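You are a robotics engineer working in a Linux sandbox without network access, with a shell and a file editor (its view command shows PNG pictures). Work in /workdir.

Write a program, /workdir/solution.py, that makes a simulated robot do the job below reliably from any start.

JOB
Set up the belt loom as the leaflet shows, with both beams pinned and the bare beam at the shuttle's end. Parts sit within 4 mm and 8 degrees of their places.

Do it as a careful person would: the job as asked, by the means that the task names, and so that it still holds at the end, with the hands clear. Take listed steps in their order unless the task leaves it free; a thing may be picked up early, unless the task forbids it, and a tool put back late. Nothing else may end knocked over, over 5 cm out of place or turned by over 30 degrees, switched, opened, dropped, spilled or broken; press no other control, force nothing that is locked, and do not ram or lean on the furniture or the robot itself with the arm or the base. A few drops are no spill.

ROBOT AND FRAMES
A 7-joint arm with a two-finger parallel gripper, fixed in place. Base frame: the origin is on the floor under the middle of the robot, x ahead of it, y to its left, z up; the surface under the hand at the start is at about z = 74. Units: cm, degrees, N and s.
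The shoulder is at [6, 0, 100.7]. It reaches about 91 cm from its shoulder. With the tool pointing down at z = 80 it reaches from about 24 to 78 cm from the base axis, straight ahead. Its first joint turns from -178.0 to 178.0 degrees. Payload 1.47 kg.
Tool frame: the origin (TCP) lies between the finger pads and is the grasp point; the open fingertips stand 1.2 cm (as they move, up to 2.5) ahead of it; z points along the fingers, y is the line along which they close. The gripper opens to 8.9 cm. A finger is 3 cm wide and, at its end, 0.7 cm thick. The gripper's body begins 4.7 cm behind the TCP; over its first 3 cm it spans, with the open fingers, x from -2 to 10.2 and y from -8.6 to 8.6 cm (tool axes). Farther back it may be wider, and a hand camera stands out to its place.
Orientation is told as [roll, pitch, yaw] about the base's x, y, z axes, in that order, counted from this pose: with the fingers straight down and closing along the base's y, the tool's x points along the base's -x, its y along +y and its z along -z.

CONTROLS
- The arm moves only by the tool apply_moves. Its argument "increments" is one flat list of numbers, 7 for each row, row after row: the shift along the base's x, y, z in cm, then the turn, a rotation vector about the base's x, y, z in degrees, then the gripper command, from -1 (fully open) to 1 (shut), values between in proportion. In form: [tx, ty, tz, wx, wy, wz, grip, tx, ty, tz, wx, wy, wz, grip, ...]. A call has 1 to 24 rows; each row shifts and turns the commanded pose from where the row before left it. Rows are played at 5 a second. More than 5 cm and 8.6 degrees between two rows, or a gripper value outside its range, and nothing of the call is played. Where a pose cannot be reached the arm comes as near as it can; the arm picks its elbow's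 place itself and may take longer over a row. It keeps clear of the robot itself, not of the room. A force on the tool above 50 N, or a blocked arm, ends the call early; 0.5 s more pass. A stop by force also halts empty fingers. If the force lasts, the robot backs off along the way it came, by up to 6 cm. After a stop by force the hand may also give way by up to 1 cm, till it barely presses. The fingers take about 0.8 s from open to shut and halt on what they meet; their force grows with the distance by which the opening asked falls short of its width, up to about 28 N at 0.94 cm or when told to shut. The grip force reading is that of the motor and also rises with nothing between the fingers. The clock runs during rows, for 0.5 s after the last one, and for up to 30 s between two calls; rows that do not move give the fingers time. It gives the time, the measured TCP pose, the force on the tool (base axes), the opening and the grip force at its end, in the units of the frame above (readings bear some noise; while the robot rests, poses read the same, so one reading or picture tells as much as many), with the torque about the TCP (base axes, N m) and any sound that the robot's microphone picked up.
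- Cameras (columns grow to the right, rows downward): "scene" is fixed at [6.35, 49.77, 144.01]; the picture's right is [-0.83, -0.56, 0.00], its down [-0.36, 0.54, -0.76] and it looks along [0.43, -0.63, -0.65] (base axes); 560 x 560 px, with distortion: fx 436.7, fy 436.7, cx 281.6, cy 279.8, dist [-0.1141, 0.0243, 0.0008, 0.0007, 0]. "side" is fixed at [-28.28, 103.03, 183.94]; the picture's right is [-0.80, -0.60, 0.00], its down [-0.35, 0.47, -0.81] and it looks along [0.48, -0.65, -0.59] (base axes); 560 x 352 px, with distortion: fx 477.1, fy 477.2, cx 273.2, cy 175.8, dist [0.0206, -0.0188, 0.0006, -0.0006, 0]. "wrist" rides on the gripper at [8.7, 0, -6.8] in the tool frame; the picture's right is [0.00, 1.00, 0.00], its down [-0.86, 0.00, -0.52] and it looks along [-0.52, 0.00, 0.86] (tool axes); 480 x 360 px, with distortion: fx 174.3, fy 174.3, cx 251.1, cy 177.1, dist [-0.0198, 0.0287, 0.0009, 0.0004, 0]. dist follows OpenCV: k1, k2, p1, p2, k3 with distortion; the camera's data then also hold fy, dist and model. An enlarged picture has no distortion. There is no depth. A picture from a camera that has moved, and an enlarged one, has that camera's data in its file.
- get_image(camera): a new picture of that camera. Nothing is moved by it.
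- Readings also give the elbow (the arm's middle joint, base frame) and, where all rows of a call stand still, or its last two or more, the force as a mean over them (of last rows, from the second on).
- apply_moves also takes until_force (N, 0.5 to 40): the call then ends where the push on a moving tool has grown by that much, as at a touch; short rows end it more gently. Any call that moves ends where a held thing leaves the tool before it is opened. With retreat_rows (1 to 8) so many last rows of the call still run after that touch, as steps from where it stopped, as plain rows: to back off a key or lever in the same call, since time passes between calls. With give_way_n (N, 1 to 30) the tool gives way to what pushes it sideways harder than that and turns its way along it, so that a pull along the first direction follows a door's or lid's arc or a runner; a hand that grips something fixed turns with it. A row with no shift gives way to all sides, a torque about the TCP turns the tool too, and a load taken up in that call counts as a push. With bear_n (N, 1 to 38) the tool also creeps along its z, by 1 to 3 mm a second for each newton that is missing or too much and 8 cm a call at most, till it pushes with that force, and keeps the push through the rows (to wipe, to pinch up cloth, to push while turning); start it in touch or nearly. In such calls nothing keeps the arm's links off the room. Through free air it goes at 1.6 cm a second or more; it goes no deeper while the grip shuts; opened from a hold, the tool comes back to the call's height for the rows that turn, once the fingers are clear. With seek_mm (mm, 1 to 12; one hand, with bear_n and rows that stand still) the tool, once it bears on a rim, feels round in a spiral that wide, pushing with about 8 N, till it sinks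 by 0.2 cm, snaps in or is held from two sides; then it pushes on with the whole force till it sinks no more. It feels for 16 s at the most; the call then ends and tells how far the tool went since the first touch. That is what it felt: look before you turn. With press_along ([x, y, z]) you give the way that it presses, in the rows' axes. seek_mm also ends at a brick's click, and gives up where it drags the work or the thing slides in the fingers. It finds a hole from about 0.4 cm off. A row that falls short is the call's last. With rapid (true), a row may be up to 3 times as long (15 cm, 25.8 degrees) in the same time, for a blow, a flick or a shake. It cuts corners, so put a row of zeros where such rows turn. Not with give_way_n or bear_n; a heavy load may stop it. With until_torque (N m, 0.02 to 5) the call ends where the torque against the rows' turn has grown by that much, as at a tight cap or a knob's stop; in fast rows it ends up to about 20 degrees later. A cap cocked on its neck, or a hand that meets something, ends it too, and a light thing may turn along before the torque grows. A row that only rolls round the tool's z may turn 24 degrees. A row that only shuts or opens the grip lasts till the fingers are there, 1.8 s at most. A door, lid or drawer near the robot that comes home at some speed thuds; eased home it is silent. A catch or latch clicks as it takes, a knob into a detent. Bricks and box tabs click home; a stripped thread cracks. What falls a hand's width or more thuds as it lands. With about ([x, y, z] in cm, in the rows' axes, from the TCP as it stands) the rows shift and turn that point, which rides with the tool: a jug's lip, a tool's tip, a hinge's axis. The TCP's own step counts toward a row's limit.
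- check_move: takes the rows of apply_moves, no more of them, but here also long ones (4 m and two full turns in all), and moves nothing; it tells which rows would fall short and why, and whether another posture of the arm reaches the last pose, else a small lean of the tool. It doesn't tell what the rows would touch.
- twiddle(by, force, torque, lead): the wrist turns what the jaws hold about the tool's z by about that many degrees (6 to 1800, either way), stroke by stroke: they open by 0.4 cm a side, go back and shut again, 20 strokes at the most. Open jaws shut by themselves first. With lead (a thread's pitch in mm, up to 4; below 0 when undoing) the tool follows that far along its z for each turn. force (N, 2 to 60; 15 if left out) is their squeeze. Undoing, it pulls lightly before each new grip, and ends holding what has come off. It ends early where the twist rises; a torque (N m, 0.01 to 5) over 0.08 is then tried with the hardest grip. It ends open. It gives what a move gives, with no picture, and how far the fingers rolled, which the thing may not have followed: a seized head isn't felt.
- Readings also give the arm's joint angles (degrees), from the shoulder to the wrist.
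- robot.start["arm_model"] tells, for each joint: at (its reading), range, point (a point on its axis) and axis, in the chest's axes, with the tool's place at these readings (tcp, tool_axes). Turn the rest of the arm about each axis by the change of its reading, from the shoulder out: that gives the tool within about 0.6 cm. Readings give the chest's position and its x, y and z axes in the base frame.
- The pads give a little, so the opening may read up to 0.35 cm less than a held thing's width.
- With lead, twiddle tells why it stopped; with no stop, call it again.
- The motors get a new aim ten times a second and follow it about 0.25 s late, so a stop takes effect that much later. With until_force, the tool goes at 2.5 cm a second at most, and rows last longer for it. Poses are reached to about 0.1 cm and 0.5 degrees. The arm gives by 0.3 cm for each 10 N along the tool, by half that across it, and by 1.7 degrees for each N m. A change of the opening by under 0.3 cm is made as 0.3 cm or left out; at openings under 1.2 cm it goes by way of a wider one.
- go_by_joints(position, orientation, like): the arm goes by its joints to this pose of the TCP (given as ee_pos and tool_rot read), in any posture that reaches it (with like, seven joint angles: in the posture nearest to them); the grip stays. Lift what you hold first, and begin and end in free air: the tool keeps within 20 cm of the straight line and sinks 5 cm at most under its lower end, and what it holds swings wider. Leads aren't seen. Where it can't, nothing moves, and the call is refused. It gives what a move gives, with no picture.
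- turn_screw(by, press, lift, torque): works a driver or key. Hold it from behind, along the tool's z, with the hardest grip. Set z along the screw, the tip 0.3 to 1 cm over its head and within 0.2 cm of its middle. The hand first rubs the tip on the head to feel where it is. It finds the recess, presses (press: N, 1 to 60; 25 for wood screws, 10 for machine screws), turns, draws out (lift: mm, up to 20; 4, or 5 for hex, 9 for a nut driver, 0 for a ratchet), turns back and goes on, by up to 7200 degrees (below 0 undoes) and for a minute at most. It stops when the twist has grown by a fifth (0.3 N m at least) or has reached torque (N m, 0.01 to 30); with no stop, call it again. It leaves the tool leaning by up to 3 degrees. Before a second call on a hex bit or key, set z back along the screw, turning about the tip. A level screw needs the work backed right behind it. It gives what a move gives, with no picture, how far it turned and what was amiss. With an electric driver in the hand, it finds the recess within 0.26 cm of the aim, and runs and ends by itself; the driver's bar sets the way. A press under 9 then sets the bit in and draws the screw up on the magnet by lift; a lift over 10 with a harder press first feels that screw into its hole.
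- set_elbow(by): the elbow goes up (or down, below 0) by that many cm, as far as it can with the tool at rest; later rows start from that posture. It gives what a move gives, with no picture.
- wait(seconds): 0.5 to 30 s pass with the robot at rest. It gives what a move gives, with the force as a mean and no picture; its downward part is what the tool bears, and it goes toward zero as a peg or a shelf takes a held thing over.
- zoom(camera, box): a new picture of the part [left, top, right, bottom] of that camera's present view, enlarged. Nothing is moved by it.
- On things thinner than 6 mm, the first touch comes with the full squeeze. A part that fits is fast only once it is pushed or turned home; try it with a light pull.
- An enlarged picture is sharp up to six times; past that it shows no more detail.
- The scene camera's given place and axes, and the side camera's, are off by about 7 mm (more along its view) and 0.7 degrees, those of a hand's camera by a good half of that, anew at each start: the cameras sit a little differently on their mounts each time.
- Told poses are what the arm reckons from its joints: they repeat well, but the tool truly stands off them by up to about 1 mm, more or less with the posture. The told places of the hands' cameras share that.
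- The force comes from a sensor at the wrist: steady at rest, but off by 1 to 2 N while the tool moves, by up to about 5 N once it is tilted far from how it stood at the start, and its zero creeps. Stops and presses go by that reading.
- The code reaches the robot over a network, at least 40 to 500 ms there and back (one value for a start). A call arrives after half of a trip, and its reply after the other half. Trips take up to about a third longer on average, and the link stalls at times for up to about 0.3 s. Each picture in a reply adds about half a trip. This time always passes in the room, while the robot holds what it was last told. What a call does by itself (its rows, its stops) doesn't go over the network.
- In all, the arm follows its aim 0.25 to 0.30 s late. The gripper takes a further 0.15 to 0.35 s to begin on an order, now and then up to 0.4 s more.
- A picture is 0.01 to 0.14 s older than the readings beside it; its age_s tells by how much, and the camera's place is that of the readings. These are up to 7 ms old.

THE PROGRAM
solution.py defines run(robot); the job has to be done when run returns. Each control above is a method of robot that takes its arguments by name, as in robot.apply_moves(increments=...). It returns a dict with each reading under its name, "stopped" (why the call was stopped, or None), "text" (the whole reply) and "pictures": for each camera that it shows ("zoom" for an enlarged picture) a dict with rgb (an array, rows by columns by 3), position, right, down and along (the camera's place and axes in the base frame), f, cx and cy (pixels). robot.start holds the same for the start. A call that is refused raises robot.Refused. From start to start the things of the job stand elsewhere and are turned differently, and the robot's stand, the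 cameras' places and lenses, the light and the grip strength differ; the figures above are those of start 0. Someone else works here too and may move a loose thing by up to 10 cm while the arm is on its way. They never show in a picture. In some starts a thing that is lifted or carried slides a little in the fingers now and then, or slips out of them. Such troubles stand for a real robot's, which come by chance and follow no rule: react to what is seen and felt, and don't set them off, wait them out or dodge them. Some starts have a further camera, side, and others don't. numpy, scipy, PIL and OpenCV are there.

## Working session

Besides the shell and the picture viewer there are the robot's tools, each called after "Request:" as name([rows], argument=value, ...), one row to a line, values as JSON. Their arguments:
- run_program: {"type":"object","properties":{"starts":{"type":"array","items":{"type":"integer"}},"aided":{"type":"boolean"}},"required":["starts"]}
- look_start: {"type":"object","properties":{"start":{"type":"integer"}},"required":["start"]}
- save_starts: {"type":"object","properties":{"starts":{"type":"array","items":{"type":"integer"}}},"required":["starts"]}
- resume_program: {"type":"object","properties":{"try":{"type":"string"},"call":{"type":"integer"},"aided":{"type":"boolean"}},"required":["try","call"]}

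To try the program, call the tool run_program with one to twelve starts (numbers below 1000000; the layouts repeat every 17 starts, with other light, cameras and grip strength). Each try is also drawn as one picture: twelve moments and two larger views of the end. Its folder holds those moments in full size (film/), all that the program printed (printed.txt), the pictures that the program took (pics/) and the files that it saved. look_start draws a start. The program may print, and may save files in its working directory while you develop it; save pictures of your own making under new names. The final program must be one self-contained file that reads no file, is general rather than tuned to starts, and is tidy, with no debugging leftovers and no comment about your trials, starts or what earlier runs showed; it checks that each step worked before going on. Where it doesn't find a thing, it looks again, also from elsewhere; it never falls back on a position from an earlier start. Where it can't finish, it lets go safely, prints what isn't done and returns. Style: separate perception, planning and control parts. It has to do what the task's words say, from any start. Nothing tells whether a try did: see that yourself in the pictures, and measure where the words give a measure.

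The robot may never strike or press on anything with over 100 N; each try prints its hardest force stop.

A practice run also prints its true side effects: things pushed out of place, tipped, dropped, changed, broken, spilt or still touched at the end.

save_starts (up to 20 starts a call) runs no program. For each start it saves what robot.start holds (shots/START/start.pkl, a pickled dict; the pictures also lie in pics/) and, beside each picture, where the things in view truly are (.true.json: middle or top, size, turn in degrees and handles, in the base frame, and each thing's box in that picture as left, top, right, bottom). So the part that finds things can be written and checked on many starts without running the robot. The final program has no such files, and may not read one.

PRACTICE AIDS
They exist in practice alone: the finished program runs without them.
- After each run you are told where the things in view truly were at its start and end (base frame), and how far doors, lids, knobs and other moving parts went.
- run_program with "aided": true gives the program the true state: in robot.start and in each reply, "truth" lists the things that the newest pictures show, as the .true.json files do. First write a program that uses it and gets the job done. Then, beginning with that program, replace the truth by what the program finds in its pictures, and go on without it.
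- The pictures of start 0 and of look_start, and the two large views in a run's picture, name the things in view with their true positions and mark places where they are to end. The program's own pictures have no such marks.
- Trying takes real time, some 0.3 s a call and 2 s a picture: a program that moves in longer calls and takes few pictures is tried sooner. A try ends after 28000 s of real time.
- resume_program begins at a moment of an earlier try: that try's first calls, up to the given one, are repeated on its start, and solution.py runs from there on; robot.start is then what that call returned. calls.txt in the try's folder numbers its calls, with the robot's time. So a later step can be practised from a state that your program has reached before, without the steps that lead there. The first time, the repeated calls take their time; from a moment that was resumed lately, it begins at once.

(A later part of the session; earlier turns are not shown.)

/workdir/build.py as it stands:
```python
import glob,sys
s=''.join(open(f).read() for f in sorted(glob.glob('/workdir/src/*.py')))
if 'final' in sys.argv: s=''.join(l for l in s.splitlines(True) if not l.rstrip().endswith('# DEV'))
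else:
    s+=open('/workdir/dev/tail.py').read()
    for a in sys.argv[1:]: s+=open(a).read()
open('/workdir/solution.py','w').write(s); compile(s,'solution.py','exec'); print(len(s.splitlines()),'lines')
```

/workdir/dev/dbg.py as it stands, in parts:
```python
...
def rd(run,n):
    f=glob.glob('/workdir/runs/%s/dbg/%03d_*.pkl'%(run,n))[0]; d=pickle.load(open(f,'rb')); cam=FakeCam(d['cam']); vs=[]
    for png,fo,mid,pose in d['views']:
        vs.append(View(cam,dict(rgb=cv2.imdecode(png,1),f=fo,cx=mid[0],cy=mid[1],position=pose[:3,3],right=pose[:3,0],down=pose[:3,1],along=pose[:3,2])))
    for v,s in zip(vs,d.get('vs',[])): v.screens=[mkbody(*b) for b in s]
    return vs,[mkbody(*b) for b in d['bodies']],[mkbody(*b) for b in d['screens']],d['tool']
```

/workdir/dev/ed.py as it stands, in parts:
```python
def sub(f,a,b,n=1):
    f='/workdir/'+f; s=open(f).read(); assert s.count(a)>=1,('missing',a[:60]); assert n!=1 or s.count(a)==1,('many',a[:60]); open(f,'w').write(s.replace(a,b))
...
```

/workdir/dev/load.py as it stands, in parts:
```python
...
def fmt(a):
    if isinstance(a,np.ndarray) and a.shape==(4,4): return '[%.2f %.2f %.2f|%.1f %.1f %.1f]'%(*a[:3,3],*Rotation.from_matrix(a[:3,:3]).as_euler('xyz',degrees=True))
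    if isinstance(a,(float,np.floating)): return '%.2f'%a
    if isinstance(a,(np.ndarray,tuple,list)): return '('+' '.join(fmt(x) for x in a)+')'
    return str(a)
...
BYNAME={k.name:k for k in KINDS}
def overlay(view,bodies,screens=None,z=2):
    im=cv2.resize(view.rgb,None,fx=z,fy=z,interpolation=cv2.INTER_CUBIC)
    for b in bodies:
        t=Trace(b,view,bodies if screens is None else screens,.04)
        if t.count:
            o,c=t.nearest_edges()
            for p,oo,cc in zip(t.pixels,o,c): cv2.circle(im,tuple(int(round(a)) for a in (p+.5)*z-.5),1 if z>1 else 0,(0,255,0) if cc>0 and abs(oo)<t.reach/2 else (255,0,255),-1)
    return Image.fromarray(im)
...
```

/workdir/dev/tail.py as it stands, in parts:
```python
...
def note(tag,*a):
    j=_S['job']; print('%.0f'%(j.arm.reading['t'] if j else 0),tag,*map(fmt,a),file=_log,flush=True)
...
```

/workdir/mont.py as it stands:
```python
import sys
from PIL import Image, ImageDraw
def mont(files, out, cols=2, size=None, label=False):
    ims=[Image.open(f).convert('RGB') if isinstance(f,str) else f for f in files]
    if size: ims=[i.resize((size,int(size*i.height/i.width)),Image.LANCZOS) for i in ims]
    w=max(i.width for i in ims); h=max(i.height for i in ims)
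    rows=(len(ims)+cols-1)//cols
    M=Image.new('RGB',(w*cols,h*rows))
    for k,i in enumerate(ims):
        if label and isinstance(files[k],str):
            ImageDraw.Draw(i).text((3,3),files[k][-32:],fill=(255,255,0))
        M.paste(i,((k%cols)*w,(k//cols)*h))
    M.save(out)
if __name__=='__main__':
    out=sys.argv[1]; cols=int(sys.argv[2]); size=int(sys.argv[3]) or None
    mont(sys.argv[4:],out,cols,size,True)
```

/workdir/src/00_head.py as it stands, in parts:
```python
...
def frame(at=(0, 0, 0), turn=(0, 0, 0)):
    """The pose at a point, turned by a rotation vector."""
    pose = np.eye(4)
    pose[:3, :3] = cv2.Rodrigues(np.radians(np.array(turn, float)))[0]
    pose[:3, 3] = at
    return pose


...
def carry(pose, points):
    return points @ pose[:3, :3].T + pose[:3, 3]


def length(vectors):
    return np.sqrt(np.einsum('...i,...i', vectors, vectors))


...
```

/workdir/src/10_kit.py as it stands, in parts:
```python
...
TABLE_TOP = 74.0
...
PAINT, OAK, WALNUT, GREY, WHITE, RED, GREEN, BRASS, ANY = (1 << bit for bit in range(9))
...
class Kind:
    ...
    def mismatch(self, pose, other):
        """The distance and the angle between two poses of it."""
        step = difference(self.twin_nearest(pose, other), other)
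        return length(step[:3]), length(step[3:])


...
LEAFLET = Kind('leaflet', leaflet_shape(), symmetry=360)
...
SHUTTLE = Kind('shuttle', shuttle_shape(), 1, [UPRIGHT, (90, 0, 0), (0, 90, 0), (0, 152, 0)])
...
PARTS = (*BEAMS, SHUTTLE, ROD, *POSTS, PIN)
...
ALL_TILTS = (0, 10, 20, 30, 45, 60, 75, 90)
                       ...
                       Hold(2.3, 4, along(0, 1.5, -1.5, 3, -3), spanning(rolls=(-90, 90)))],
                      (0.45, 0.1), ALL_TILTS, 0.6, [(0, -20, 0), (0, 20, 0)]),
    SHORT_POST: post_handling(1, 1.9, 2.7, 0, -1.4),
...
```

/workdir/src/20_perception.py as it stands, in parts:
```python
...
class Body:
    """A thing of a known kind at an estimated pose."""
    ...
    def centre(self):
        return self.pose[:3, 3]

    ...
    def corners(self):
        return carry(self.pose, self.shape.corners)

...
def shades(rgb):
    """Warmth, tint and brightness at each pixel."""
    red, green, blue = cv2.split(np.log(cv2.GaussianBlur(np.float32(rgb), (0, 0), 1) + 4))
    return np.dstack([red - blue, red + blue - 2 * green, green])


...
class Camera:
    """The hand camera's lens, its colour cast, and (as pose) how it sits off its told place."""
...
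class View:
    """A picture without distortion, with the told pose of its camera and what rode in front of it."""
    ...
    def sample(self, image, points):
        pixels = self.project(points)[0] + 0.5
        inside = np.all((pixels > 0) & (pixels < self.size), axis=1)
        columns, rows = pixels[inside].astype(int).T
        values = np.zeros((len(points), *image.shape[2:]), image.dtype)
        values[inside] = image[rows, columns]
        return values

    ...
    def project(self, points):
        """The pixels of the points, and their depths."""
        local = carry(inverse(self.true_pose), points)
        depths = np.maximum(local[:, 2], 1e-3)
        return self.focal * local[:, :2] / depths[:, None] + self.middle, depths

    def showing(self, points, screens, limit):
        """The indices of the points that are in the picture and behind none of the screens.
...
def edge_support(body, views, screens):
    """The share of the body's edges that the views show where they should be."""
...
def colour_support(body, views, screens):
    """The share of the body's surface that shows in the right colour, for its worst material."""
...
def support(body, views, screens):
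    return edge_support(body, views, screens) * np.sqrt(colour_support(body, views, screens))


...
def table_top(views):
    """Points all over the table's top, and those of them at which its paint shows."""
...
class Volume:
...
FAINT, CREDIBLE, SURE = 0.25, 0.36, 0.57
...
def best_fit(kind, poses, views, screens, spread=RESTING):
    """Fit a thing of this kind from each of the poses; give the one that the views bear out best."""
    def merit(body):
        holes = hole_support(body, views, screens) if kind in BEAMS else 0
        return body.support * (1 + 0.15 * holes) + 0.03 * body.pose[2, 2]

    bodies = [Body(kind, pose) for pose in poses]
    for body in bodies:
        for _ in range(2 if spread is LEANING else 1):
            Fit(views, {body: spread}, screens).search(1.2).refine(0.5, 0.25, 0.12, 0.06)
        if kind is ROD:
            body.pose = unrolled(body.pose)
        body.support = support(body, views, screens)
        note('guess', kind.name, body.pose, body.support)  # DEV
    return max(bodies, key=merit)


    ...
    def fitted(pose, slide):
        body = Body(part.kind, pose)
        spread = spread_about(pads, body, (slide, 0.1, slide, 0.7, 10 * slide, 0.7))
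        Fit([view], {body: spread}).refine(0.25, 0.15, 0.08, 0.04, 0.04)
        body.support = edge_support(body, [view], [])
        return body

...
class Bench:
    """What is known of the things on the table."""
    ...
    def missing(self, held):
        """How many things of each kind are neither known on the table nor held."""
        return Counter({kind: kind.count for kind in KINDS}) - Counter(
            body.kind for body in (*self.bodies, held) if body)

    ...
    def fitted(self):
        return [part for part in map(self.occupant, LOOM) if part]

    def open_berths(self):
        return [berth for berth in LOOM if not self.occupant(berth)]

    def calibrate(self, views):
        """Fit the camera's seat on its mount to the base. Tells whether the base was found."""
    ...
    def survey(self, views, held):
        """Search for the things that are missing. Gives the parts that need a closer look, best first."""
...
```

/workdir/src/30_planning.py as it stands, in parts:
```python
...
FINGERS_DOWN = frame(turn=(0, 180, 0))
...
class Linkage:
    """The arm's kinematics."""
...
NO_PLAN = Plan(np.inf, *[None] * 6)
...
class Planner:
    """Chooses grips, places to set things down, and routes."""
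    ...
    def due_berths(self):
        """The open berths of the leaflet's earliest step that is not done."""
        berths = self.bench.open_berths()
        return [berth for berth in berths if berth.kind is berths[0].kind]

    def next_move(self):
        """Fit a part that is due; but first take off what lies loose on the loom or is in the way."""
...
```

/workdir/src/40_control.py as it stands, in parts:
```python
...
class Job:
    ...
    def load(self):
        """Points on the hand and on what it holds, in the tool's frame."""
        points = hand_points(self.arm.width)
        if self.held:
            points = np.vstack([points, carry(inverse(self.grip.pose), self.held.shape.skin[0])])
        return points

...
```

```bash
cd /workdir && for f in dev/tail.py dev/drop.py dev/t1.py dev/t3.py dev/t7.py dev/dbg.py dev/load.py dev/ed.py; do echo "#### $f"; cat $f; done
```

```text
#### dev/tail.py

# ---- dev
import os,time,pickle,warnings,traceback
warnings.filterwarnings('ignore',message='Gimbal')
cv2.setNumThreads(1)
_log=open('log.txt','w'); _S={'n':0,'job':None,'t0':time.time()}; os.makedirs('dbg',exist_ok=True)
def fmt(a):
    if isinstance(a,np.ndarray) and a.shape==(4,4): return '[%.2f %.2f %.2f|%.1f %.1f %.1f]'%(*a[:3,3],*Rotation.from_matrix(a[:3,:3]).as_euler('xyz',degrees=True))
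    if isinstance(a,(float,np.floating)) or (isinstance(a,np.ndarray) and a.ndim==0): return '%.2f'%a
    if isinstance(a,(np.ndarray,tuple,list)): return '('+' '.join(fmt(x) for x in a)+')'
    return str(a)
def note(tag,*a):
    j=_S['job']; print('%.0f'%(j.arm.reading['t'] if j else 0),tag,*map(fmt,a),file=_log,flush=True)
def show(tag,views,bodies,screens):
    _S['n']+=1; note('show',_S['n'],tag); cam=views[0].camera
    pk=lambda bs:[(b.kind.name if b.kind.name!='fingers' else _S['job'].arm.width,b.pose) for b in bs]
    pickle.dump(dict(views=[(cv2.imencode('.jpg',v.rgb,[1,97,cv2.IMWRITE_JPEG_SAMPLING_FACTOR,cv2.IMWRITE_JPEG_SAMPLING_FACTOR_444])[1],v.focal,v.middle,v.pose) for v in views],vs=[pk(v.screens) for v in views],cam=(cam.pose,cam.paint),bodies=pk(bodies),screens=pk(screens),tool=_S['job'].arm.tool),open('dbg/%03d_%s.pkl'%(_S['n'],tag),'wb'))
_init=Job.__init__
def _i(s,r): _init(s,r); _S['job']=s
Job.__init__=_i
_run=run
class _Spy:
    def __init__(s,r): s.r=r; s.seen=list(r.start.get('truth') or [])
    def __getattr__(s,n): return getattr(s.r,n)
    def zoom(s,**k):
        a=s.r.zoom(**k); j=_S['job']
        for t in a.get('truth') or []:
            if j.held and t['name'].endswith(j.held.kind.name) and length(j.carried().centre-t['centre'])<3:
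                note('truth-held',j.arm.tool[:3,:3].T@(t['centre']-j.held.centre),t['tilt']); continue
            if not any(t['name']==u['name'] and length(np.subtract(t['centre'],u['centre']))<.25 for u in s.seen):
                s.seen.append(t); note('truth',t['name'],t['centre'],t['yaw'],t['tilt'])
        return a
def run(robot):
    try: _run(_Spy(robot))
    except Exception: traceback.print_exc(file=_log); print(traceback.format_exc()[-300:])
    note('END real %.0f cpu %.0f'%(time.time()-_S['t0'],time.process_time()))
#### dev/drop.py
# practice only: drop some parts on the way
_cross=Job.cross; _D={}
def cross(self,pose):
    arm=self.arm
    if not _D:
        _D['rg']=np.random.default_rng(int(abs(sum(arm.robot.start['pictures']['wrist']['position']))*1e4)+int(arm.robot.start['pictures']['wrist']['f']*100))
        _D['k']=[PARTS[i] for i in _D['rg'].choice(7,4,replace=False,p=np.array([1,1,1.2,1,1.3,1.3,1.7])/8.5)]
    rg=_D['rg']
    if self.held and self.held.kind in _D['k'] and self.fumbles==0 and rg.random()<1/max(1,len(self.planner.due_berths())):
        _D['k'].remove(self.held.kind)
        lifted,over=self.planner.route(arm.tool,pose,self.load()); f=rg.uniform(-.2,1.1); L=arm.linkage
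        if f>0:
            arm.move(lifted); p=L.forward(L.posture(lifted)*(1-min(f,1))+L.posture(over)*min(f,1))[0]; _cross(self,p)
        v=np.r_[unit(over[:2,3]-lifted[:2,3])*rg.uniform(0,1.5),.3,rg.normal(size=2)*3,0].clip(-5,5)
        note('DROP',self.held.kind.name,f)
        arm.grip=1-2*(arm.width+1.5)/8.88; arm.play([v]*4); arm.open_to(0); self.check_hold()
    _cross(self,pose)
Job.cross=cross
#### dev/t1.py
exec(open('/workdir/dev/load.py').read())
for n in sys.argv[1:]:
    d=pickle.load(open(f'/workdir/runs/006_start{n}/d3.pkl','rb')); st=pickle.load(open(f'/workdir/runs/006_start{n}/start.pkl','rb'))
    th=list({(t['name'],tuple(t['centre'])):t for s in d for t in s['truth']}.values())
    cam=Camera(st['pictures']['wrist'],np.eye(4)); views=[View(cam,s['pic']) for s in d if s['cam']=='wrist']; cam.balance(views)
    t0=time.time(); bn=Bench(); bn.calibrate(views)
    print(n,end=' ')
    vol=Volume(views); known=[]; out=[]
    for k in KINDS:
        res=find(k,k.count+int(os.environ.get('X',0)),vol.guesses(k,[b for b in known if b.kind in STANDS]),views,known); res=[(b.support,b) for b in res]
        if len(res)<k.count: out.append(k.name+' MISSING')
        for i,(r,b) in enumerate(res):
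            if i>=k.count: out.append('(%.2f)'%r); continue
            known.append(b); vol.explain(b)
            ts=[t for t in th if t['name'].endswith(k.name)]; e=''
            if ts and (k is not LEAFLET or r<.6):
                t=min(ts,key=lambda t:length(b.centre-t['centre'])); m=k.mismatch(b.pose,frame(t['centre'],(0,0,t['yaw'])))
                e=' ERR %.2f %.1f t%d'%(*m,t['tilt']) if m[0]>.25 or (m[1]>3 and not t['tilt']) else ''
            out.append('%s %.2f%s'%(k.name[:5] if i==0 else '',r,e))
    print(' '.join(out),'%.0fs'%(time.time()-t0))
    if os.environ.get('P'): mont([overlay(views[i],known,z=2) for i in eval(os.environ['P'])],'/tmp/a.png',2,0)
#### dev/t3.py
exec(open('/workdir/dev/load.py').read())
import json
for n in map(int,sys.argv[1:]):
    st=pickle.load(open(f'/workdir/shots/{n}/start.pkl','rb')); th={}
    for f in glob.glob(f'/workdir/shots/{n}/**/*.true.json',recursive=True):
        j=json.load(open(f)); j=j if isinstance(j,list) else j.get('things',j)
        for t in j: th[(t['name'],tuple(t['centre']))]=t
    bench=Bench(); bench.table=np.array([(x,y,74.) for x in np.arange(26,90,.5) for y in np.arange(-60,55,.5)])
    for t in th.values():
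        k=BYNAME[t['name'].replace('weaving ','').replace('brass ','')]; bench.bodies.append(Body(k,frame(t['centre'],(0,0,t['yaw']))@frame(turn=(t['tilt'],0,0) if t['centre'][2]<75.15 else (0,t['tilt'],0))))
    L=Linkage(st); pl=Planner(L,bench); out=[]; t0=time.time()
    assert all(L.posture(p) is not None for i in range(3) for p in survey_poses(i))
    for kind in (SHUTTLE,SHORT_POST,TALL_POST,RED_BEAM,BARE_BEAM,PIN,ROD):
        while 1:
            fitted=[bench.occupant(b) for b in LOOM]; parts=[p for p in bench.all(kind) if p not in fitted]; berths=[b for b in LOOM if b.kind is kind and not bench.occupant(b)]
            if not parts: break
            p=pl.next_move()
            if p is NO_PLAN: out.append(kind.name+' NONE'); break
            lean=lambda T:angle_between(T[:3,2],-UP)
            out.append('%s%.1f%s%s'%(kind.name[:3],p.cost,'/%d,%d'%(lean(p.part.pose@p.grip.pose)+.5,lean(p.goal@p.grip.pose)+.5) if lean(p.part.pose@p.grip.pose)>1 else '','' if p.berth else '*')); p.part.pose=p.goal
    print(n,' '.join(out),'%.1fs'%(time.time()-t0))
#### dev/t7.py
exec(open('/workdir/dev/dbg.py').read())
run,n=sys.argv[1],int(sys.argv[2])
vs,bs,sc,tool=rd(run,n)
st=pickle.load(open('/workdir/shots/%d/start.pkl'%(int(run.split('start')[1])%17),'rb'))
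bench=Bench(); bench.bodies=bs; bench.table=Volume(vs).table
pl=Planner(Linkage(st),bench)
for b in bs: print(b.kind.name,fmt(b.pose),fmt(inverse(bench.base.pose)@b.pose),b in bench.fitted())
t=time.time(); p=pl.next_move(); print(p.cost,time.time()-t)
if p.part: print(p.part.kind.name,fmt(p.part.pose@p.grip.pose),fmt(p.goal),p.berth is not None)
#### dev/dbg.py
# helpers to read dbg pickles
exec(open('/workdir/dev/load.py').read())
class FakeCam:
    def __init__(s,c): s.pose,s.paint=c
def mkbody(n,p): return Body(BYNAME[n] if isinstance(n,str) else fingers(n),p)
def rd(run,n):
    f=glob.glob('/workdir/runs/%s/dbg/%03d_*.pkl'%(run,n))[0]; d=pickle.load(open(f,'rb')); cam=FakeCam(d['cam']); vs=[]
    for png,fo,mid,pose in d['views']:
        vs.append(View(cam,dict(rgb=cv2.imdecode(png,1),f=fo,cx=mid[0],cy=mid[1],position=pose[:3,3],right=pose[:3,0],down=pose[:3,1],along=pose[:3,2])))
    for v,s in zip(vs,d.get('vs',[])): v.screens=[mkbody(*b) for b in s]
    return vs,[mkbody(*b) for b in d['bodies']],[mkbody(*b) for b in d['screens']],d['tool']
#### dev/load.py
import glob,pickle,time,sys,os
os.environ.setdefault('OPENBLAS_NUM_THREADS','1'); os.environ.setdefault('OMP_NUM_THREADS','1')
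sys.path.insert(0,'/workdir')
for _f in sorted(glob.glob('/workdir/src/*.py')): exec(compile(open(_f).read(),_f,'exec'))
cv2.setNumThreads(1)
from mont import mont
from PIL import Image
def fmt(a):
    if isinstance(a,np.ndarray) and a.shape==(4,4): return '[%.2f %.2f %.2f|%.1f %.1f %.1f]'%(*a[:3,3],*Rotation.from_matrix(a[:3,:3]).as_euler('xyz',degrees=True))
    if isinstance(a,(float,np.floating)): return '%.2f'%a
    if isinstance(a,(np.ndarray,tuple,list)): return '('+' '.join(fmt(x) for x in a)+')'
    return str(a)
VERB=set(os.environ.get('V','').split(','))
import warnings; warnings.filterwarnings('ignore',message='Gimbal')
def note(tag,*a):
    if tag in VERB or tag=='!': print(tag,*map(fmt,a))
def show(*a): pass
BYNAME={k.name:k for k in KINDS}
def overlay(view,bodies,screens=None,z=2):
    im=cv2.resize(view.rgb,None,fx=z,fy=z,interpolation=cv2.INTER_CUBIC)
    for b in bodies:
        t=Trace(b,view,bodies if screens is None else screens,.04)
        if t.count:
            o,c=t.nearest_edges()
            for p,oo,cc in zip(t.pixels,o,c): cv2.circle(im,tuple(int(round(a)) for a in (p+.5)*z-.5),1 if z>1 else 0,(0,255,0) if cc>0 and abs(oo)<t.reach/2 else (255,0,255),-1)
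    return Image.fromarray(im)
def matpic(view):
    im=view.rgb//3
    for m,c in {PAINT:(0,70,90),GREY:(130,130,200),WHITE:(255,255,255),WALNUT:(255,60,160),BRASS:(255,255,0),OAK:(255,160,0),RED:(255,0,0),GREEN:(0,255,0)}.items(): im[(view.materials&m)>0]=c
    return Image.fromarray(im)
#### dev/ed.py
def sub(f,a,b,n=1):
    f='/workdir/'+f; s=open(f).read(); assert s.count(a)>=1,('missing',a[:60]); assert n!=1 or s.count(a)==1,('many',a[:60]); open(f,'w').write(s.replace(a,b))
def span(f,a,z,b):
    f='/workdir/'+f; s=open(f).read(); i=s.index(a); j=s.index(z,i+1) if z else len(s); open(f,'w').write(s[:i]+b+s[j:])
H,K,P,PL,C='src/00_head.py','src/10_kit.py','src/20_perception.py','src/30_planning.py','src/40_control.py'
```

```bash
cd /workdir && python3 build.py && sed -i 's/Volume(vs).table/table_top(vs)[0]/' dev/t7.py && (python3 dev/t3.py 0 1 2 3 4 5 6 7 8 > /tmp/o1 2>&1 & python3 dev/t3.py 9 10 11 12 13 14 15 16 > /tmp/o2 2>&1; wait; cat /tmp/o1 /tmp/o2)
```

```text
2033 lines
0 shu0.4 sho0.0 sho0.0 sho0.0 sho0.0 tal0.7 tal0.0 red0.0 bar0.4/8,8 pin0.0 pin0.0 hed1.5 3.9s
1 shu0.0 sho0.0 sho0.0 sho0.5 sho4.0 tal1.2 tal0.0 red2.6 bar0.0 pin0.0 pin0.5 hed0.0 4.2s
2 shu0.4 sho0.0 sho0.0 sho0.7 sho1.3/10,10 tal1.2 tal0.0 red0.0 bar1.2 pin0.0 pin0.0 hed1.5 2.7s
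3 shu0.0 sho0.0 sho0.0 sho2.0 sho8.5/20,20 tal1.2 tal0.0 red3.5 bar0.0 pin0.3 pin1.8/10,10 hed1.1/8,8 7.4s
4 shu0.5 sho0.0 sho0.0 sho2.4/10,10 sho4.1/20,20 tal1.2 tal0.0 red6.5 bar0.0 pin0.0 pin0.6/10,10 hed0.0 10.7s
5 shu0.6 sho0.0 sho0.0 sho0.6/10,10 sho1.8/10,10 tal1.2 tal0.0 red0.0 bar0.0 pin0.0 pin0.6/10,10 hed0.0 1.5s
6 shu0.3 sho0.0 sho0.0 sho0.0 sho6.5/10,10 tal0.7 tal0.0 red3.1/8,8 bar0.0 pin0.0 pin0.0 hed0.0 8.3s
7 shu0.4 sho0.0 sho0.0 sho1.2 sho2.5/20,20 tal1.2 tal0.0 red2.0 bar0.0 pin0.6/10,10 pin4.0/20,20 hed0.4/8,8 7.5s
8 shu0.3 sho0.0 sho0.7 sho0.0 sho3.5 tal1.2 tal0.0 red0.0 bar0.0 pin0.0 pin0.0 hed0.0 7.4s
9 shu0.2 sho0.0 sho0.0 sho0.0 sho1.5* sho15.5/45,45 tal1.2 tal0.0 red0.0 bar0.0 pin0.6/10,10 pin0.6/10,10 hed0.0 6.4s
10 shu0.3 sho0.6/10,10 sho0.6/10,10 sho1.5/10,10 sho5.5* sho19.5/45,45 tal1.2 tal0.0 red0.4 bar0.0 pin0.0 pin0.6/10,10 hed0.0 9.4s
11 shu0.3 sho0.0 sho0.0 sho0.0 sho0.0 tal1.2 tal0.6/10,10 red2.5 bar0.0 pin0.0 pin0.0 hed0.0 2.1s
12 shu9.5/20,20* shu0.0 sho0.0 sho0.0 sho0.0 sho0.6/10,10 tal1.2 tal0.0 red0.7 bar0.0 pin0.0 pin0.0 hed0.0 7.6s
13 shu0.0 sho0.0 sho0.0 sho0.6/10,10 sho2.5/20,20 tal1.2 tal0.0 red0.0 bar0.0 pin0.0 pin0.6/10,10 hed1.5 3.3s
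14 shu3.2 sho0.0 sho0.0 sho0.6/10,10 sho5.5* sho19.5/45,45 tal1.2 tal0.0 red0.7 bar0.0 pin0.0 pin0.0 hed0.0 4.7s
15 shu3.0 sho0.0 sho0.0 sho0.0 sho4.7 tal1.2 tal0.0 red0.5 bar0.0 pin0.0 pin0.0 hed1.5 1.8s
16 shu0.0 sho0.0 sho0.0 sho0.6/10,10 sho6.5/20,20 tal1.2 tal0.0 red3.5 bar0.0 pin0.0 pin0.0 hed0.0 2.6s
```

```bash
cd /workdir && cat > dev/t1.py <<'EOF'
exec(open('/workdir/dev/load.py').read())
for n in sys.argv[1:]:
    d=pickle.load(open(f'/workdir/runs/006_start{n}/d3.pkl','rb')); st=pickle.load(open(f'/workdir/runs/006_start{n}/start.pkl','rb'))
    th=list({(t['name'],tuple(t['centre'])):t for s in d for t in s['truth']}.values())
    cam=Camera(st['pictures']['wrist'],np.eye(4)); views=[View(cam,s['pic']) for s in d if s['cam']=='wrist']
    t0=time.time(); bn=Bench(); ok=bn.calibrate(views)
    print(n,ok,end=' '); out=[]
    for lead in bn.survey(views,None):
        if lead.support>FAINT and lead.kind in bn.missing(None): out.append('LEAD %s %.2f %s'%(lead.kind.name,lead.support,fmt(lead.pose)))
    for b in bn.bodies:
        k,r=b.kind,b.support; ts=[t for t in th if t['name'].endswith(k.name)]; e=''
        if ts and (k is not LEAFLET or r<.6):
            t=min(ts,key=lambda t:length(b.centre-t['centre'])); m=k.mismatch(b.pose,frame(t['centre'],(0,0,t['yaw'])))
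            e=' ERR %.2f %.1f t%d'%(*m,t['tilt']) if m[0]>.25 or (m[1]>3 and not t['tilt']) else ''
        out.append('%s %.2f%s'%(k.name[:5],r,e))
    print(' '.join(out),[k.name for k in bn.missing(None)],'%.0fs'%(time.time()-t0))
    if os.environ.get('P'): mont([overlay(views[i],bn.bodies,z=2) for i in eval(os.environ['P'])],'/tmp/a.png',2,0)
EOF
(python3 dev/t1.py 1 19 20 24 26 > /tmp/o1 2>&1 & python3 dev/t1.py 27 30 31 32 33 > /tmp/o2 2>&1; wait; cat /tmp/o1 /tmp/o2)
```

```text
1 True loom  0.69 leafl 0.84 post  0.59 pin r 0.69 red w 0.65 bare  0.68 shutt 0.61 heddl 0.70 tall  0.72 tall  0.69 ERR 0.17 3.5 t0 short 0.67 short 0.64 short 0.62 short 0.60 pin 0.66 pin 0.63 [] 26s
19 True loom  0.75 leafl 0.76 post  0.55 pin r 0.73 red w 0.76 bare  0.75 shutt 0.73 heddl 0.75 tall  0.78 tall  0.74 short 0.73 short 0.71 short 0.69 short 0.69 pin 0.82 pin 0.74 [] 23s
20 True loom  0.72 leafl 0.78 post  0.58 pin r 0.61 red w 0.74 bare  0.73 shutt 0.67 heddl 0.73 tall  0.82 tall  0.79 short 0.74 short 0.73 short 0.71 short 0.68 pin 0.77 pin 0.77 [] 22s
24 True loom  0.77 leafl 0.80 post  0.63 pin r 0.67 red w 0.77 bare  0.75 shutt 0.70 heddl 0.70 ERR 0.40 0.1 t0 tall  0.80 tall  0.79 short 0.75 short 0.74 short 0.69 short 0.67 pin 0.70 pin 0.68 [] 23s
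26 True loom  0.78 leafl 0.83 post  0.60 pin r 0.75 red w 0.79 bare  0.75 shutt 0.77 heddl 0.75 tall  0.78 tall  0.76 short 0.85 short 0.79 short 0.78 short 0.72 pin 0.83 pin 0.72 [] 21s
27 True loom  0.71 leafl 0.81 post  0.61 pin r 0.71 red w 0.66 bare  0.72 shutt 0.60 heddl 0.72 ERR 0.40 0.5 t0 tall  0.74 tall  0.69 short 0.81 short 0.67 short 0.65 short 0.63 pin 0.74 pin 0.59 [] 24s
30 True loom  0.76 leafl 0.82 post  0.61 pin r 0.76 red w 0.76 bare  0.75 shutt 0.70 heddl 0.77 tall  0.78 tall  0.78 short 0.77 short 0.75 short 0.71 short 0.69 pin 0.82 pin 0.77 [] 21s
31 True LEAD short post 0.47 [43.42 21.78 75.18|-167.2 88.7 -159.8] LEAD shuttle 0.46 [42.28 21.63 75.34|0.3 0.1 93.1] LEAD short post 0.46 [31.39 19.72 77.83|0.3 -0.1 20.9] LEAD shuttle 0.33 [60.50 22.03 77.74|180.0 27.8 2.2] LEAD shuttle 0.31 [46.46 18.12 74.97|-179.9 27.4 -63.2] LEAD shuttle 0.28 [43.34 16.55 74.96|179.3 27.3 -63.6] LEAD shuttle 0.68 [42.27 21.63 74.60|179.8 -1.2 -86.9] LEAD short post 0.49 [43.33 21.62 75.12|94.6 15.1 95.6] LEAD short post 0.46 [31.39 19.72 77.84|0.4 -0.1 20.9] loom  0.68 leafl 0.72 post  0.55 pin r 0.68 red w 0.60 bare  0.65 heddl 0.71 ERR 0.38 0.3 t0 tall  0.70 tall  0.63 short 0.67 short 0.61 short 0.58 pin 0.61 pin 0.60 ['shuttle', 'short post'] 64s
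32 True LEAD shuttle 0.56 [40.38 36.55 75.19|-0.2 0.9 -3.0] LEAD short post 0.55 [27.34 34.60 77.84|0.1 0.0 99.7] LEAD short post 0.49 [40.55 37.56 75.09|90.0 0.0 177.2] LEAD shuttle 0.37 [53.87 34.73 77.82|-179.7 28.1 -178.3] LEAD short post 0.27 [40.23 32.06 74.96|90.3 -0.4 177.2] LEAD shuttle 0.61 [40.15 36.52 74.74|-179.9 -47.8 176.8] LEAD short post 0.56 [40.17 35.43 75.15|-97.0 -20.2 177.2] LEAD short post 0.38 [40.66 39.44 75.72|-46.3 -0.7 -175.9] LEAD short post 0.37 [27.30 34.60 76.90|6.4 5.1 109.2] LEAD short post 0.34 [40.61 40.81 75.11|90.0 16.3 -5.8] loom  0.73 leafl 0.80 post  0.59 pin r 0.62 red w 0.65 bare  0.66 heddl 0.73 tall  0.72 tall  0.71 short 0.67 short 0.65 short 0.60 pin 0.65 pin 0.64 ['shuttle', 'short post'] 51s
33 True LEAD short post 0.49 [72.86 -4.17 77.89|0.5 0.2 -108.1] LEAD short post 0.41 [31.87 49.12 81.98|-115.9 20.5 -0.0] LEAD short post 0.41 [33.11 -25.10 85.83|21.4 25.2 99.3] loom  0.73 leafl 0.69 post  0.59 pin r 0.67 red w 0.70 bare  0.72 shutt 0.64 heddl 0.72 ERR 0.44 0.6 t0 tall  0.79 tall  0.77 short 0.71 short 0.66 short 0.63 ERR 0.23 4.9 t0 pin 0.65 pin 0.55 ['short post'] 44s
```

```bash
cd /workdir && cat > dev/t8.py <<'EOF'
exec(open('/workdir/dev/load.py').read())
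ims=[]
for n in sys.argv[1:]:
    d=pickle.load(open(f'/workdir/runs/006_start{n}/d3.pkl','rb')); st=pickle.load(open(f'/workdir/runs/006_start{n}/start.pkl','rb'))
    th=list({(t['name'],tuple(t['centre'])):t for s in d for t in s['truth']}.values())
    cam=Camera(st['pictures']['wrist'],np.eye(4)); views=[View(cam,s['pic']) for s in d if s['cam']=='wrist']
    bn=Bench(); ok=bn.calibrate(views)
    t=[t for t in th if t['name'].endswith('shuttle')][0]; b=Body(SHUTTLE,frame(t['centre'],(0,0,t['yaw'])))
    pts,m=b.shape.skin; pts=carry(b.pose,pts[m==GREEN]); S=[]
    for v in views:
        sh,_=v.showing(pts,[b],500)
        if len(sh):
            S.append(v.sample(shades(v.rgb)-cam.paint,pts[sh])); c=v.project(b.centre[None])[0][0].astype(int)
            if len(S)<4: ims.append(Image.fromarray(v.rgb).crop((c[0]-70,c[1]-70,c[0]+70,c[1]+70)).resize((280,280)))
    S=np.vstack(S); print(n,fmt(edge_support(b,views,[])),fmt(colour_support(b,views,[])),fmt(np.percentile(S,[10,25,50,75,90],axis=0).T))
mont(ims,'/tmp/a.png',3,0)
EOF
python3 dev/t8.py 31 32 27 26
```

```text
31 0.62 0.51 ((0.11 0.37 0.66 0.80 0.88) (-0.52 -0.31 0.05 0.16 0.22) (-0.46 -0.36 -0.20 -0.01 0.11))
32 0.69 0.61 ((0.12 0.49 0.76 0.84 0.90) (-0.53 -0.33 0.03 0.16 0.24) (-0.56 -0.40 -0.29 -0.03 0.08))
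27 0.60 0.78 ((0.13 0.48 0.75 0.83 0.90) (-0.58 -0.37 -0.07 0.13 0.23) (-0.55 -0.46 -0.34 -0.16 0.08))
26 0.80 0.89 ((0.06 0.21 0.62 0.77 0.87) (-0.64 -0.53 -0.23 0.11 0.20) (-0.71 -0.59 -0.40 -0.23 -0.01))
```

View /tmp/a.png

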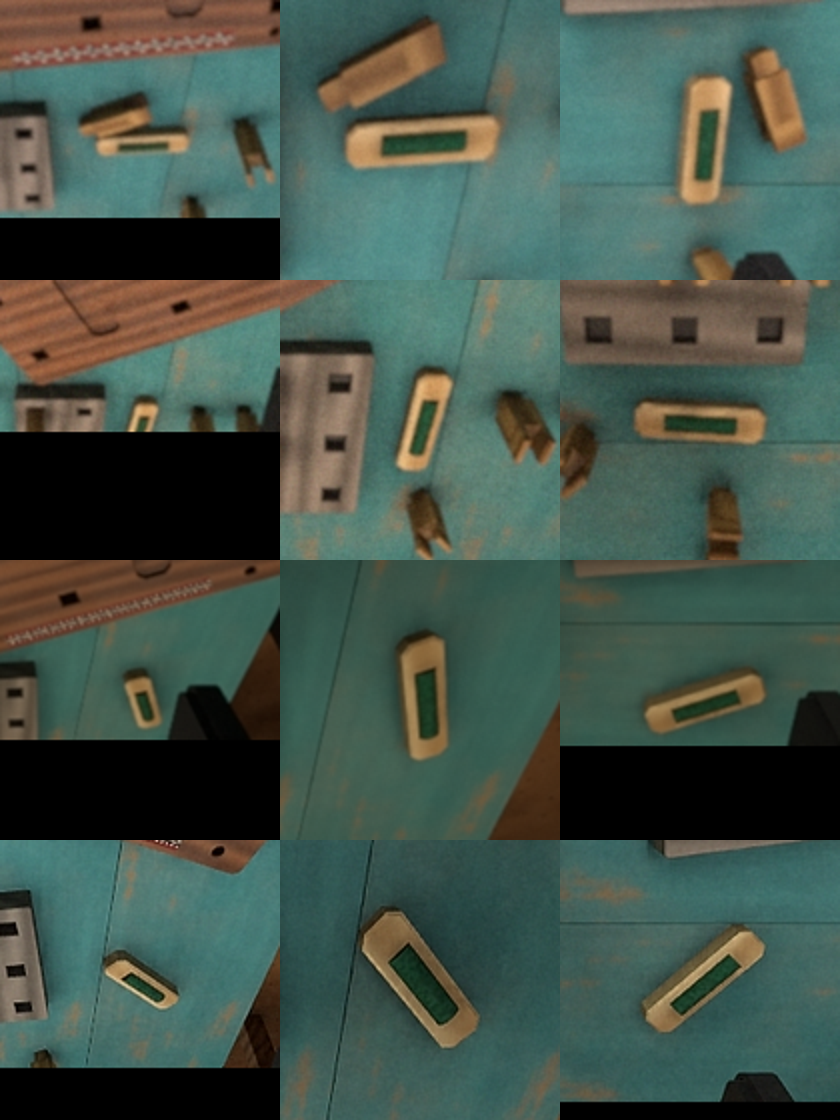

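```bash
cd /workdir && python3 - <<'EOF'
exec(open('dev/ed.py').read())
sub(P,"""        body.support = support(body, views, screens)
        note('guess'""","""        sunk = kind in PARTS and body.corners[:, 2].min() < TABLE_TOP - 0.35
        body.support = 0.0 if sunk else support(body, views, screens)
        note('guess'""")
EOF
cat > dev/t9.py <<'EOF'
# offline survey on a recorded survey pkl: RUN n kinds-to-forget
exec(open('/workdir/dev/dbg.py').read())
run,n=sys.argv[1],int(sys.argv[2])
vs,bs,sc,tool=rd(run,n)
bn=Bench(); bn.bodies=bs; fit=bn.fitted(); bn.bodies=[b for b in bs if b in fit or b.kind not in PARTS]; t0=time.time()
for lead in bn.survey(vs,None):
    if lead.support>FAINT and lead.kind in bn.missing(None): print('LEAD %s %.2f %s  %.0fs'%(lead.kind.name,lead.support,fmt(lead.pose),time.time()-t0))
for b in bn.bodies:
    if b not in fit: print(b.kind.name,fmt(b.pose),fmt(b.support))
print([k.name for k in bn.missing(None)],'%.0fs'%(time.time()-t0))
EOF
(for a in "017_start57 4" "017_start58 58"; do echo "## $a"; python3 dev/t9.py $a; done > /tmp/o1 2>&1 & for a in "017_start56 83" "017_start56 92"; do echo "## $a"; python3 dev/t9.py $a; done > /tmp/o2 2>&1; wait; cat /tmp/o1 /tmp/o2)
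```

```text
## 017_start57 4
loom base [50.54 6.70 75.27|-0.0 0.0 -91.3] 0.00
leaflet [74.87 9.43 87.35|-0.3 -0.1 -89.3] 0.00
post rack [51.96 34.07 75.27|0.6 0.6 -89.9] 0.00
pin rack [44.88 -30.52 75.80|0.1 -0.6 -83.2] 0.00
red warp beam [53.12 -14.34 75.19|0.4 0.2 96.9] 0.65
bare beam [48.00 -20.89 75.32|0.1 0.3 91.9] 0.69
shuttle [34.21 32.30 75.11|179.7 28.0 -124.2] 0.81
heddle rod [44.68 -28.99 78.04|-0.1 0.0 -82.2] 0.75
tall post [54.99 28.06 80.77|0.3 0.2 -90.2] 0.76
tall post [54.96 34.07 80.89|0.2 0.1 -89.0] 0.72
short post [34.47 15.15 77.95|-0.3 0.2 -41.1] 0.65
short post [63.94 13.26 77.75|0.1 -0.1 150.5] 0.63
short post [41.24 33.33 77.75|-0.5 -0.1 -130.3] 0.62
short post [69.39 35.91 77.78|0.5 0.0 -81.8] 0.60
pin [48.12 -32.78 78.91|-0.1 -0.5 -83.2] 0.61
pin [42.17 -33.46 78.88|-0.1 -0.5 -82.4] 0.59
[] 22s
## 017_start58 58
LEAD tall post 0.49 [47.49 2.82 82.32|0.4 -0.7 -12.9]  21s
LEAD tall post 0.70 [47.65 2.85 82.26|-0.1 -22.2 -4.5]  31s
loom base [50.10 -9.48 75.30|0.1 -0.0 -90.7] 0.00
leaflet [74.35 -7.05 87.46|0.1 0.0 -82.7] 0.00
post rack [48.24 23.51 75.36|0.4 -0.2 79.9] 0.00
pin rack [58.59 -49.08 75.92|-0.2 -0.1 79.0] 0.00
red warp beam [42.68 -31.57 75.31|0.3 0.4 83.1] 0.61
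bare beam [45.53 -39.17 75.33|-0.2 0.4 81.0] 0.70
heddle rod [58.85 -47.56 78.10|-0.6 -0.0 78.3] 0.73
tall post [50.11 17.07 80.88|0.2 -0.2 80.4] 0.75
pin [55.15 -50.98 78.98|-0.2 -0.1 78.6] 0.62
pin [61.02 -52.12 79.03|-0.2 -0.1 79.7] 0.61
['tall post'] 31s
## 017_start56 83
LEAD pin 0.37 [53.87 -41.68 78.25|86.6 -0.0 9.9]  10s
LEAD pin 0.59 [53.57 -40.82 79.01|133.9 -73.5 -30.0]  16s
loom base [54.55 -4.33 75.23|0.0 0.0 -88.4] 0.00
leaflet [79.74 -3.34 87.38|-0.0 -0.1 -100.5] 0.00
post rack [55.83 25.94 75.23|-0.0 -0.1 -92.5] 0.00
pin rack [56.45 -41.62 75.79|-0.2 -0.2 -80.7] 0.00
heddle rod [56.22 -40.15 78.01|-0.2 0.0 -78.8] 0.71
pin [59.76 -43.62 78.89|-0.3 -0.0 -79.6] 0.71
['pin'] 16s
## 017_start56 92
LEAD pin 0.34 [46.03 9.06 79.65|-0.5 -0.1 -89.4]  9s
LEAD pin 0.30 [53.87 -41.59 78.33|86.6 0.0 -162.0]  9s
LEAD pin 0.56 [53.65 -41.01 79.42|110.0 19.4 19.0]  29s
LEAD pin 0.48 [46.44 10.07 80.72|-3.1 0.8 153.4]  29s
LEAD pin 0.35 [45.57 7.66 81.14|-33.0 -3.9 -25.4]  29s
LEAD pin 0.31 [49.28 -2.94 80.84|-1.4 5.6 -62.0]  29s
loom base [54.67 -4.32 75.27|0.0 -0.0 -88.8] 0.00
leaflet [79.77 -3.39 87.37|-0.1 0.0 -100.5] 0.00
post rack [55.83 25.95 75.27|-0.3 0.2 -92.4] 0.00
pin rack [56.46 -41.68 75.81|0.1 -0.5 -80.6] 0.00
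heddle rod [56.23 -40.15 77.98|0.8 0.0 -79.0] 0.73
['pin'] 29s
```

```bash
cd /workdir && cat > dev/t10.py <<'EOF'
# offline: survey pkl + given extra bodies -> plan to the end
exec(open('/workdir/dev/dbg.py').read())
run,n=sys.argv[1],int(sys.argv[2])
vs,bs,sc,tool=rd(run,n)
st=pickle.load(open('/workdir/shots/%d/start.pkl'%(int(run.split('start')[1])%17),'rb'))
bench=Bench(); bench.bodies=bs; bench.table=table_top(vs)[0]
for a in sys.argv[3:]:
    k,p=a.split('='); p=list(map(float,p.split(','))); bench.bodies.append(Body(BYNAME[k],frame(p[:3],Rotation.from_euler('xyz',p[3:],degrees=True).as_rotvec(degrees=True))))
pl=Planner(Linkage(st),bench); print([k.name for k in bench.missing(None)])
for i in range(16):
    if not bench.open_berths(): break
    t=time.time(); p=pl.next_move()
    if p is NO_PLAN: print('NONE',pl.due_berths()[0].kind.name,'%.0fs'%(time.time()-t)); break
    if p.cost>5 or not p.berth: print(p.part.kind.name,'%.1f'%p.cost,fmt(p.part.pose),fmt(p.part.pose@p.grip.taking@FINGERS_DOWN.T),'->',fmt(p.goal),fmt(p.goal@p.grip.pose@FINGERS_DOWN.T),p.grip.style[1:],p.berth is not None,'%.0fs'%(time.time()-t))
    p.part.pose=p.goal
EOF
(echo 57; python3 dev/t10.py 017_start57 4 "shuttle=34.21,32.3,75.11,179.7,28,-124.2"; echo 58;  python3 dev/t10.py 017_start58 58 "tall post=47.65,2.85,82.26,-0.1,-22.2,-4.5" ) > /tmp/o1 2>&1 &
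(echo 56; python3 dev/t10.py 017_start56 83 "pin=53.57,-40.82,79.01,133.9,-73.5,-30"; ls runs/017_start55/dbg | grep survey | tail -1;  ls runs/017_start59/dbg | grep survey ) > /tmp/o2 2>&1; wait; cat /tmp/o1 /tmp/o2
```

```text
57
[]
short post 0.0 [41.24 33.33 77.73|0.8 0.0 47.9] [41.26 33.31 79.93|-0.0 0.8 -42.1] -> [34.00 48.50 77.80|0.0 0.0 0.0] [34.00 48.50 80.00|0.0 0.0 -90.0] (2.48, (0, 1), 1.3) False 3s
NONE shuttle 46s
58
[]
tall post 37.5 [47.58 2.92 82.33|0.0 -0.4 -2.3] [49.87 2.83 88.40|-0.0 -59.6 177.7] -> [34.50 -52.50 79.80|0.0 0.0 135.0] [32.85 -50.85 85.85|-0.0 -60.0 -45.0] (2.2, (0, 4.7), -0.2) False 44s
56
[]
heddle rod 3.2 [56.21 -40.13 78.07|0.2 -0.2 -81.8] [57.69 -39.91 80.27|-0.2 -0.2 8.2] -> [38.00 33.50 74.72|0.0 0.0 180.0] [38.00 32.00 76.92|0.0 0.0 -90.0] (1.44, (1.5, 0), 0.3) False 10s
pin 43.0 [53.57 -40.82 79.01|133.9 -73.5 -30.0] [53.01 -38.92 81.85|3.0 11.4 -77.3] -> [38.50 -30.50 74.65|76.7 -74.6 -77.2] [41.14 -30.50 76.89|0.0 -3.5 180.0] (0.8, (0, -2.5), 0.1) False 29s
pin 16.1 [38.50 -30.50 74.65|76.7 -74.6 -77.2] [33.05 -30.50 77.18|0.0 41.5 180.0] -> [47.12 -18.05 79.61|0.0 -0.0 16.6] [48.99 -16.90 85.21|-0.0 -45.0 -148.4] (1.6, (0, 3.4), -0.6) True 1s
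037_survey.pkl
001_survey.pkl
009_survey.pkl
027_survey.pkl
041_survey.pkl
064_survey.pkl
067_survey.pkl
070_survey.pkl
079_survey.pkl
081_survey.pkl
086_survey.pkl
087_survey.pkl
088_survey.pkl
089_survey.pkl
090_survey.pkl
097_survey.pkl
098_survey.pkl
101_survey.pkl
102_survey.pkl
103_survey.pkl
```

```bash
cd /workdir && python3 - <<'EOF'
exec(open('dev/ed.py').read())
sub('dev/t10.py',"""    k,p=a.split('='); p=list(map(float,p.split(',')));""","""    k,p=a.split('='); p=list(map(float,p.split(','))); bench.bodies=[b for b in bench.bodies if b.kind.name!=k or support(b,vs,bs)>.56 or b in bench.fitted()];""")
sub(K,"(0.45, 0.1), ALL_TILTS, 0.6","(0.45, 0.1, -0.3), ALL_TILTS, 0.6")
EOF
(echo 57; python3 dev/t10.py 017_start57 4 "shuttle=34.21,32.3,75.11,179.7,28,-124.2"; echo 58;  python3 dev/t10.py 017_start58 58 "tall post=47.65,2.85,82.26,-0.1,-22.2,-4.5" ) > /tmp/o1 2>&1 &
(echo 55; python3 dev/t10.py 017_start55 37; python3 dev/t3.py 12; W=170 dev/l.sh 017_start59 0 9999 'DROP\|SETB\|truth \|plan' | tail -60) > /tmp/o2 2>&1; wait; cat /tmp/o1 /tmp/o2; cat dev/l.sh
```

```text
57
[]
short post 0.0 [41.24 33.33 77.73|0.8 0.0 47.9] [41.26 33.31 79.93|-0.0 0.8 -42.1] -> [34.00 48.50 77.80|0.0 0.0 0.0] [34.00 48.50 80.00|0.0 0.0 -90.0] (2.48, (0, 1), 1.3) False 5s
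shuttle 59.0 [34.21 32.30 75.11|179.7 28.0 -124.2] [32.87 32.80 77.52|9.2 -29.4 -38.6] -> [34.00 34.50 79.00|90.0 0.0 45.0] [32.29 36.21 80.40|0.0 60.0 135.0] (2.8, (0, 0), -0.3) False 50s
shuttle 16.9 [34.00 34.50 79.00|90.0 0.0 45.0] [35.71 32.79 80.40|-0.0 60.0 -45.0] -> [50.42 1.20 77.12|-0.0 0.0 -91.3] [51.82 1.16 79.55|-0.0 -30.0 178.7] (2.8, (0, 0), -0.3) True 1s
short post 6.3 [69.40 35.91 77.76|0.5 0.2 -82.3] [69.04 35.85 82.33|-0.2 10.5 -172.3] -> [55.64 20.08 78.77|0.0 -0.0 88.7] [55.97 20.07 83.34|0.0 10.0 -1.3] (2.48, (0, 2.7), 0.6) True 1s
58
[]
55
[]
NONE short post 69s
12 shu10.5/20,20 sho0.0 sho0.0 sho0.0 sho0.6/10,10 tal1.2 tal0.0 red0.7 bar0.0 pin0.0 pin0.0 hed0.0 4.3s
65 ==== plan shuttle 0.26 [35.45 22.72 77.24|-179.4 0.3 31.1] [36.33 -11.11 79.21|180.0 0.0 -2.2] 2.00 2.00 True
106 truth weaving shuttle (36.40 -11.20 77.20) -92.00 0
106 ==== plan short post 0.00 [61.65 30.60 80.01|-179.7 -0.2 81.2] [32.25 8.02 81.00|180.0 -0.0 -2.2] 2.00 2.00 True
113 truth black yarn cake (82.00 38.00 77.00) -90.00 0
113 truth red yarn cake (83.00 48.00 77.00) -90.00 0
131 DROP short post 1.02
134 SETBACK the short post slipped out of the fingers
140 truth short post (37.60 7.70 77.70) -92.00 90
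160 ==== plan short post 16.44 [40.56 7.69 79.62|179.8 45.0 -1.8] [38.93 -19.21 81.68|-180.0 -45.0 -2.1] 2.00 2.00 True
220 truth short post (40.80 -19.30 78.80) -92.00 0
220 ==== plan short post 0.70 [50.40 2.43 80.00|179.9 0.1 2.0] [32.26 8.02 81.06|180.0 0.0 -2.2] 2.00 2.00 True
265 truth short post (32.30 8.00 78.80) 88.00 0
265 ==== plan short post 0.00 [55.12 -0.61 80.03|179.9 -0.1 25.3] [41.87 7.68 81.01|180.0 0.0 -2.1] 2.00 2.00 True
301 truth short post (41.90 7.70 78.80) -92.00 0
301 ==== plan short post 2.50 [61.61 14.02 80.03|179.9 -0.0 -115.6] [31.25 -18.95 81.04|179.9 0.1 -2.2] 1.30 2.00 True
325 SETBACK the short post slipped out of the fingers
331 truth short post (62.60 -23.00 75.20) 101.00 90
352 ==== plan short post 20.07 [61.86 -20.17 77.16|-179.9 -44.6 -75.6] [31.31 -17.01 81.72|-179.9 45.0 87.8] 2.00 2.00 True
369 truth cream yarn cake (81.00 -55.00 77.00) -90.00 0
402 truth short post (31.20 -19.00 78.80) 88.00 0
402 ==== plan tall post 1.20 [52.62 24.31 85.05|-180.0 -0.1 10.4] [31.81 -2.90 84.97|180.0 0.0 -2.0] 1.30 2.00 True
426 ==== plan tall post 0.00 [31.73 -2.87 89.91|180.0 0.1 -2.3] [31.81 -2.90 87.09|179.4 -0.1 -2.2] None 2.00 True
453 truth tall post (31.90 -2.90 80.80) -92.00 0
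453 ==== plan tall post 0.00 [53.74 18.41 85.00|-179.8 -0.1 10.9] [41.45 -3.30 85.03|180.0 0.0 -2.2] 2.00 2.00 True
470 DROP tall post -0.03
474 SETBACK the tall post slipped out of the fingers
480 truth tall post (51.30 10.10 76.40) 83.00 102
500 ==== plan tall post 24.00 [50.42 3.60 77.32|-179.8 -45.1 82.7] [41.53 -1.40 87.42|-180.0 44.9 87.8] 1.30 2.00 True
537 ==== plan tall post 3.85 [41.51 -1.35 92.35|180.0 44.9 87.9] [40.42 41.00 77.28|179.9 -35.3 179.4] None 2.00 False
555 truth tall post (34.10 41.00 75.20) -180.00 90
555 ==== plan tall post 19.44 [38.01 41.08 76.89|180.0 29.7 0.1] [41.38 -4.86 84.72|-180.0 -59.9 87.8] 2.00 2.00 True
602 truth tall post (41.40 -3.30 80.80) 88.00 0
602 ==== plan red warp beam 0.00 [49.55 -26.24 76.87|179.0 -0.1 5.1] [37.06 7.88 82.67|179.9 -0.0 -2.2] 2.00 2.00 True
643 truth red warp beam (37.10 7.80 81.00) -92.00 14
643 ==== plan bare beam 0.00 [50.42 -33.51 76.94|178.9 0.1 0.3] [36.05 -19.12 82.64|-180.0 0.0 177.8] 2.00 2.00 True
689 truth bare beam (36.10 -19.10 81.00) 88.00 15
689 ==== plan pin 0.00 [44.48 -49.09 83.95|179.8 0.2 15.0] [29.20 8.17 84.80|-179.9 -0.0 -62.2] 2.00 2.00 True
712 DROP pin -0.13
715 SETBACK the pin slipped out of the fingers
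742 ==== plan pin 0.00 [38.79 -47.34 83.90|-179.9 0.5 70.2] [29.27 8.16 84.79|-180.0 -0.1 117.8] 2.00 2.00 True
770 SETBACK the pin slipped out of the fingers
800 ==== plan pin 0.00 [38.75 -47.29 83.96|-179.9 0.3 42.0] [29.28 8.18 84.80|180.0 -0.1 132.8] 2.00 2.00 True
829 SETBACK the pin slipped out of the fingers
858 ==== plan pin 0.00 [38.75 -47.26 83.98|179.7 0.3 27.8] [29.28 8.17 84.81|180.0 -0.0 162.8] 2.00 2.00 True
920 truth brass pin (29.30 7.00 81.20) -6.00 105
920 SETBACK the pin is not where it was put
949 ==== plan pin 50.58 [28.41 6.36 84.70|163.3 36.5 99.8] [55.00 -33.68 77.59|180.0 -3.5 90.0] 3.60 2.00 False
983 SETBACK the pin is not where it was seen
1010 ==== plan pin 1.71 [44.84 -49.20 83.95|179.9 2.1 -6.7] [29.28 8.18 84.81|180.0 -0.1 147.8] 3.60 2.00 True
1062 SETBACK a beam is out of its slots
1092 SETBACK no way was found to fit the red warp beam
1137 SETBACK no way was found to fit the red warp beam
1180 truth brass pin (34.20 40.40 78.30) 105.00 0
1292 ==== plan red warp beam 13.82 [37.10 7.05 82.43|-149.4 0.1 -1.9] [37.10 9.03 82.16|135.1 0.0 -2.2] 3.60 3.60 True
1335 truth brass pin (35.00 20.90 74.60) -15.00 86
1351 ==== plan pin 6.26 [29.14 9.06 81.79|176.0 8.3 -38.1] [29.25 8.16 84.80|180.0 -0.0 12.8] 3.60 2.00 True
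1362 SETBACK the pin is not where it was seen
1430 ==== plan pin 18.95 [34.52 16.40 78.36|-167.5 -23.5 68.8] [27.46 10.14 84.66|180.0 60.0 132.7] 2.00 2.00 True
1464 SETBACK the pin is not where it was seen
1581 SETBACK no way was found to fit the pin
#!/bin/bash
# l.sh RUN t0 t1 [grep pattern]
awk -v a=$2 -v b=$3 '$1>=a && $1<=b' /workdir/runs/$1/log.txt | grep -a "${4:-.}" | grep -v " settle \| stopped " | cut -c1-${W:-135}
```

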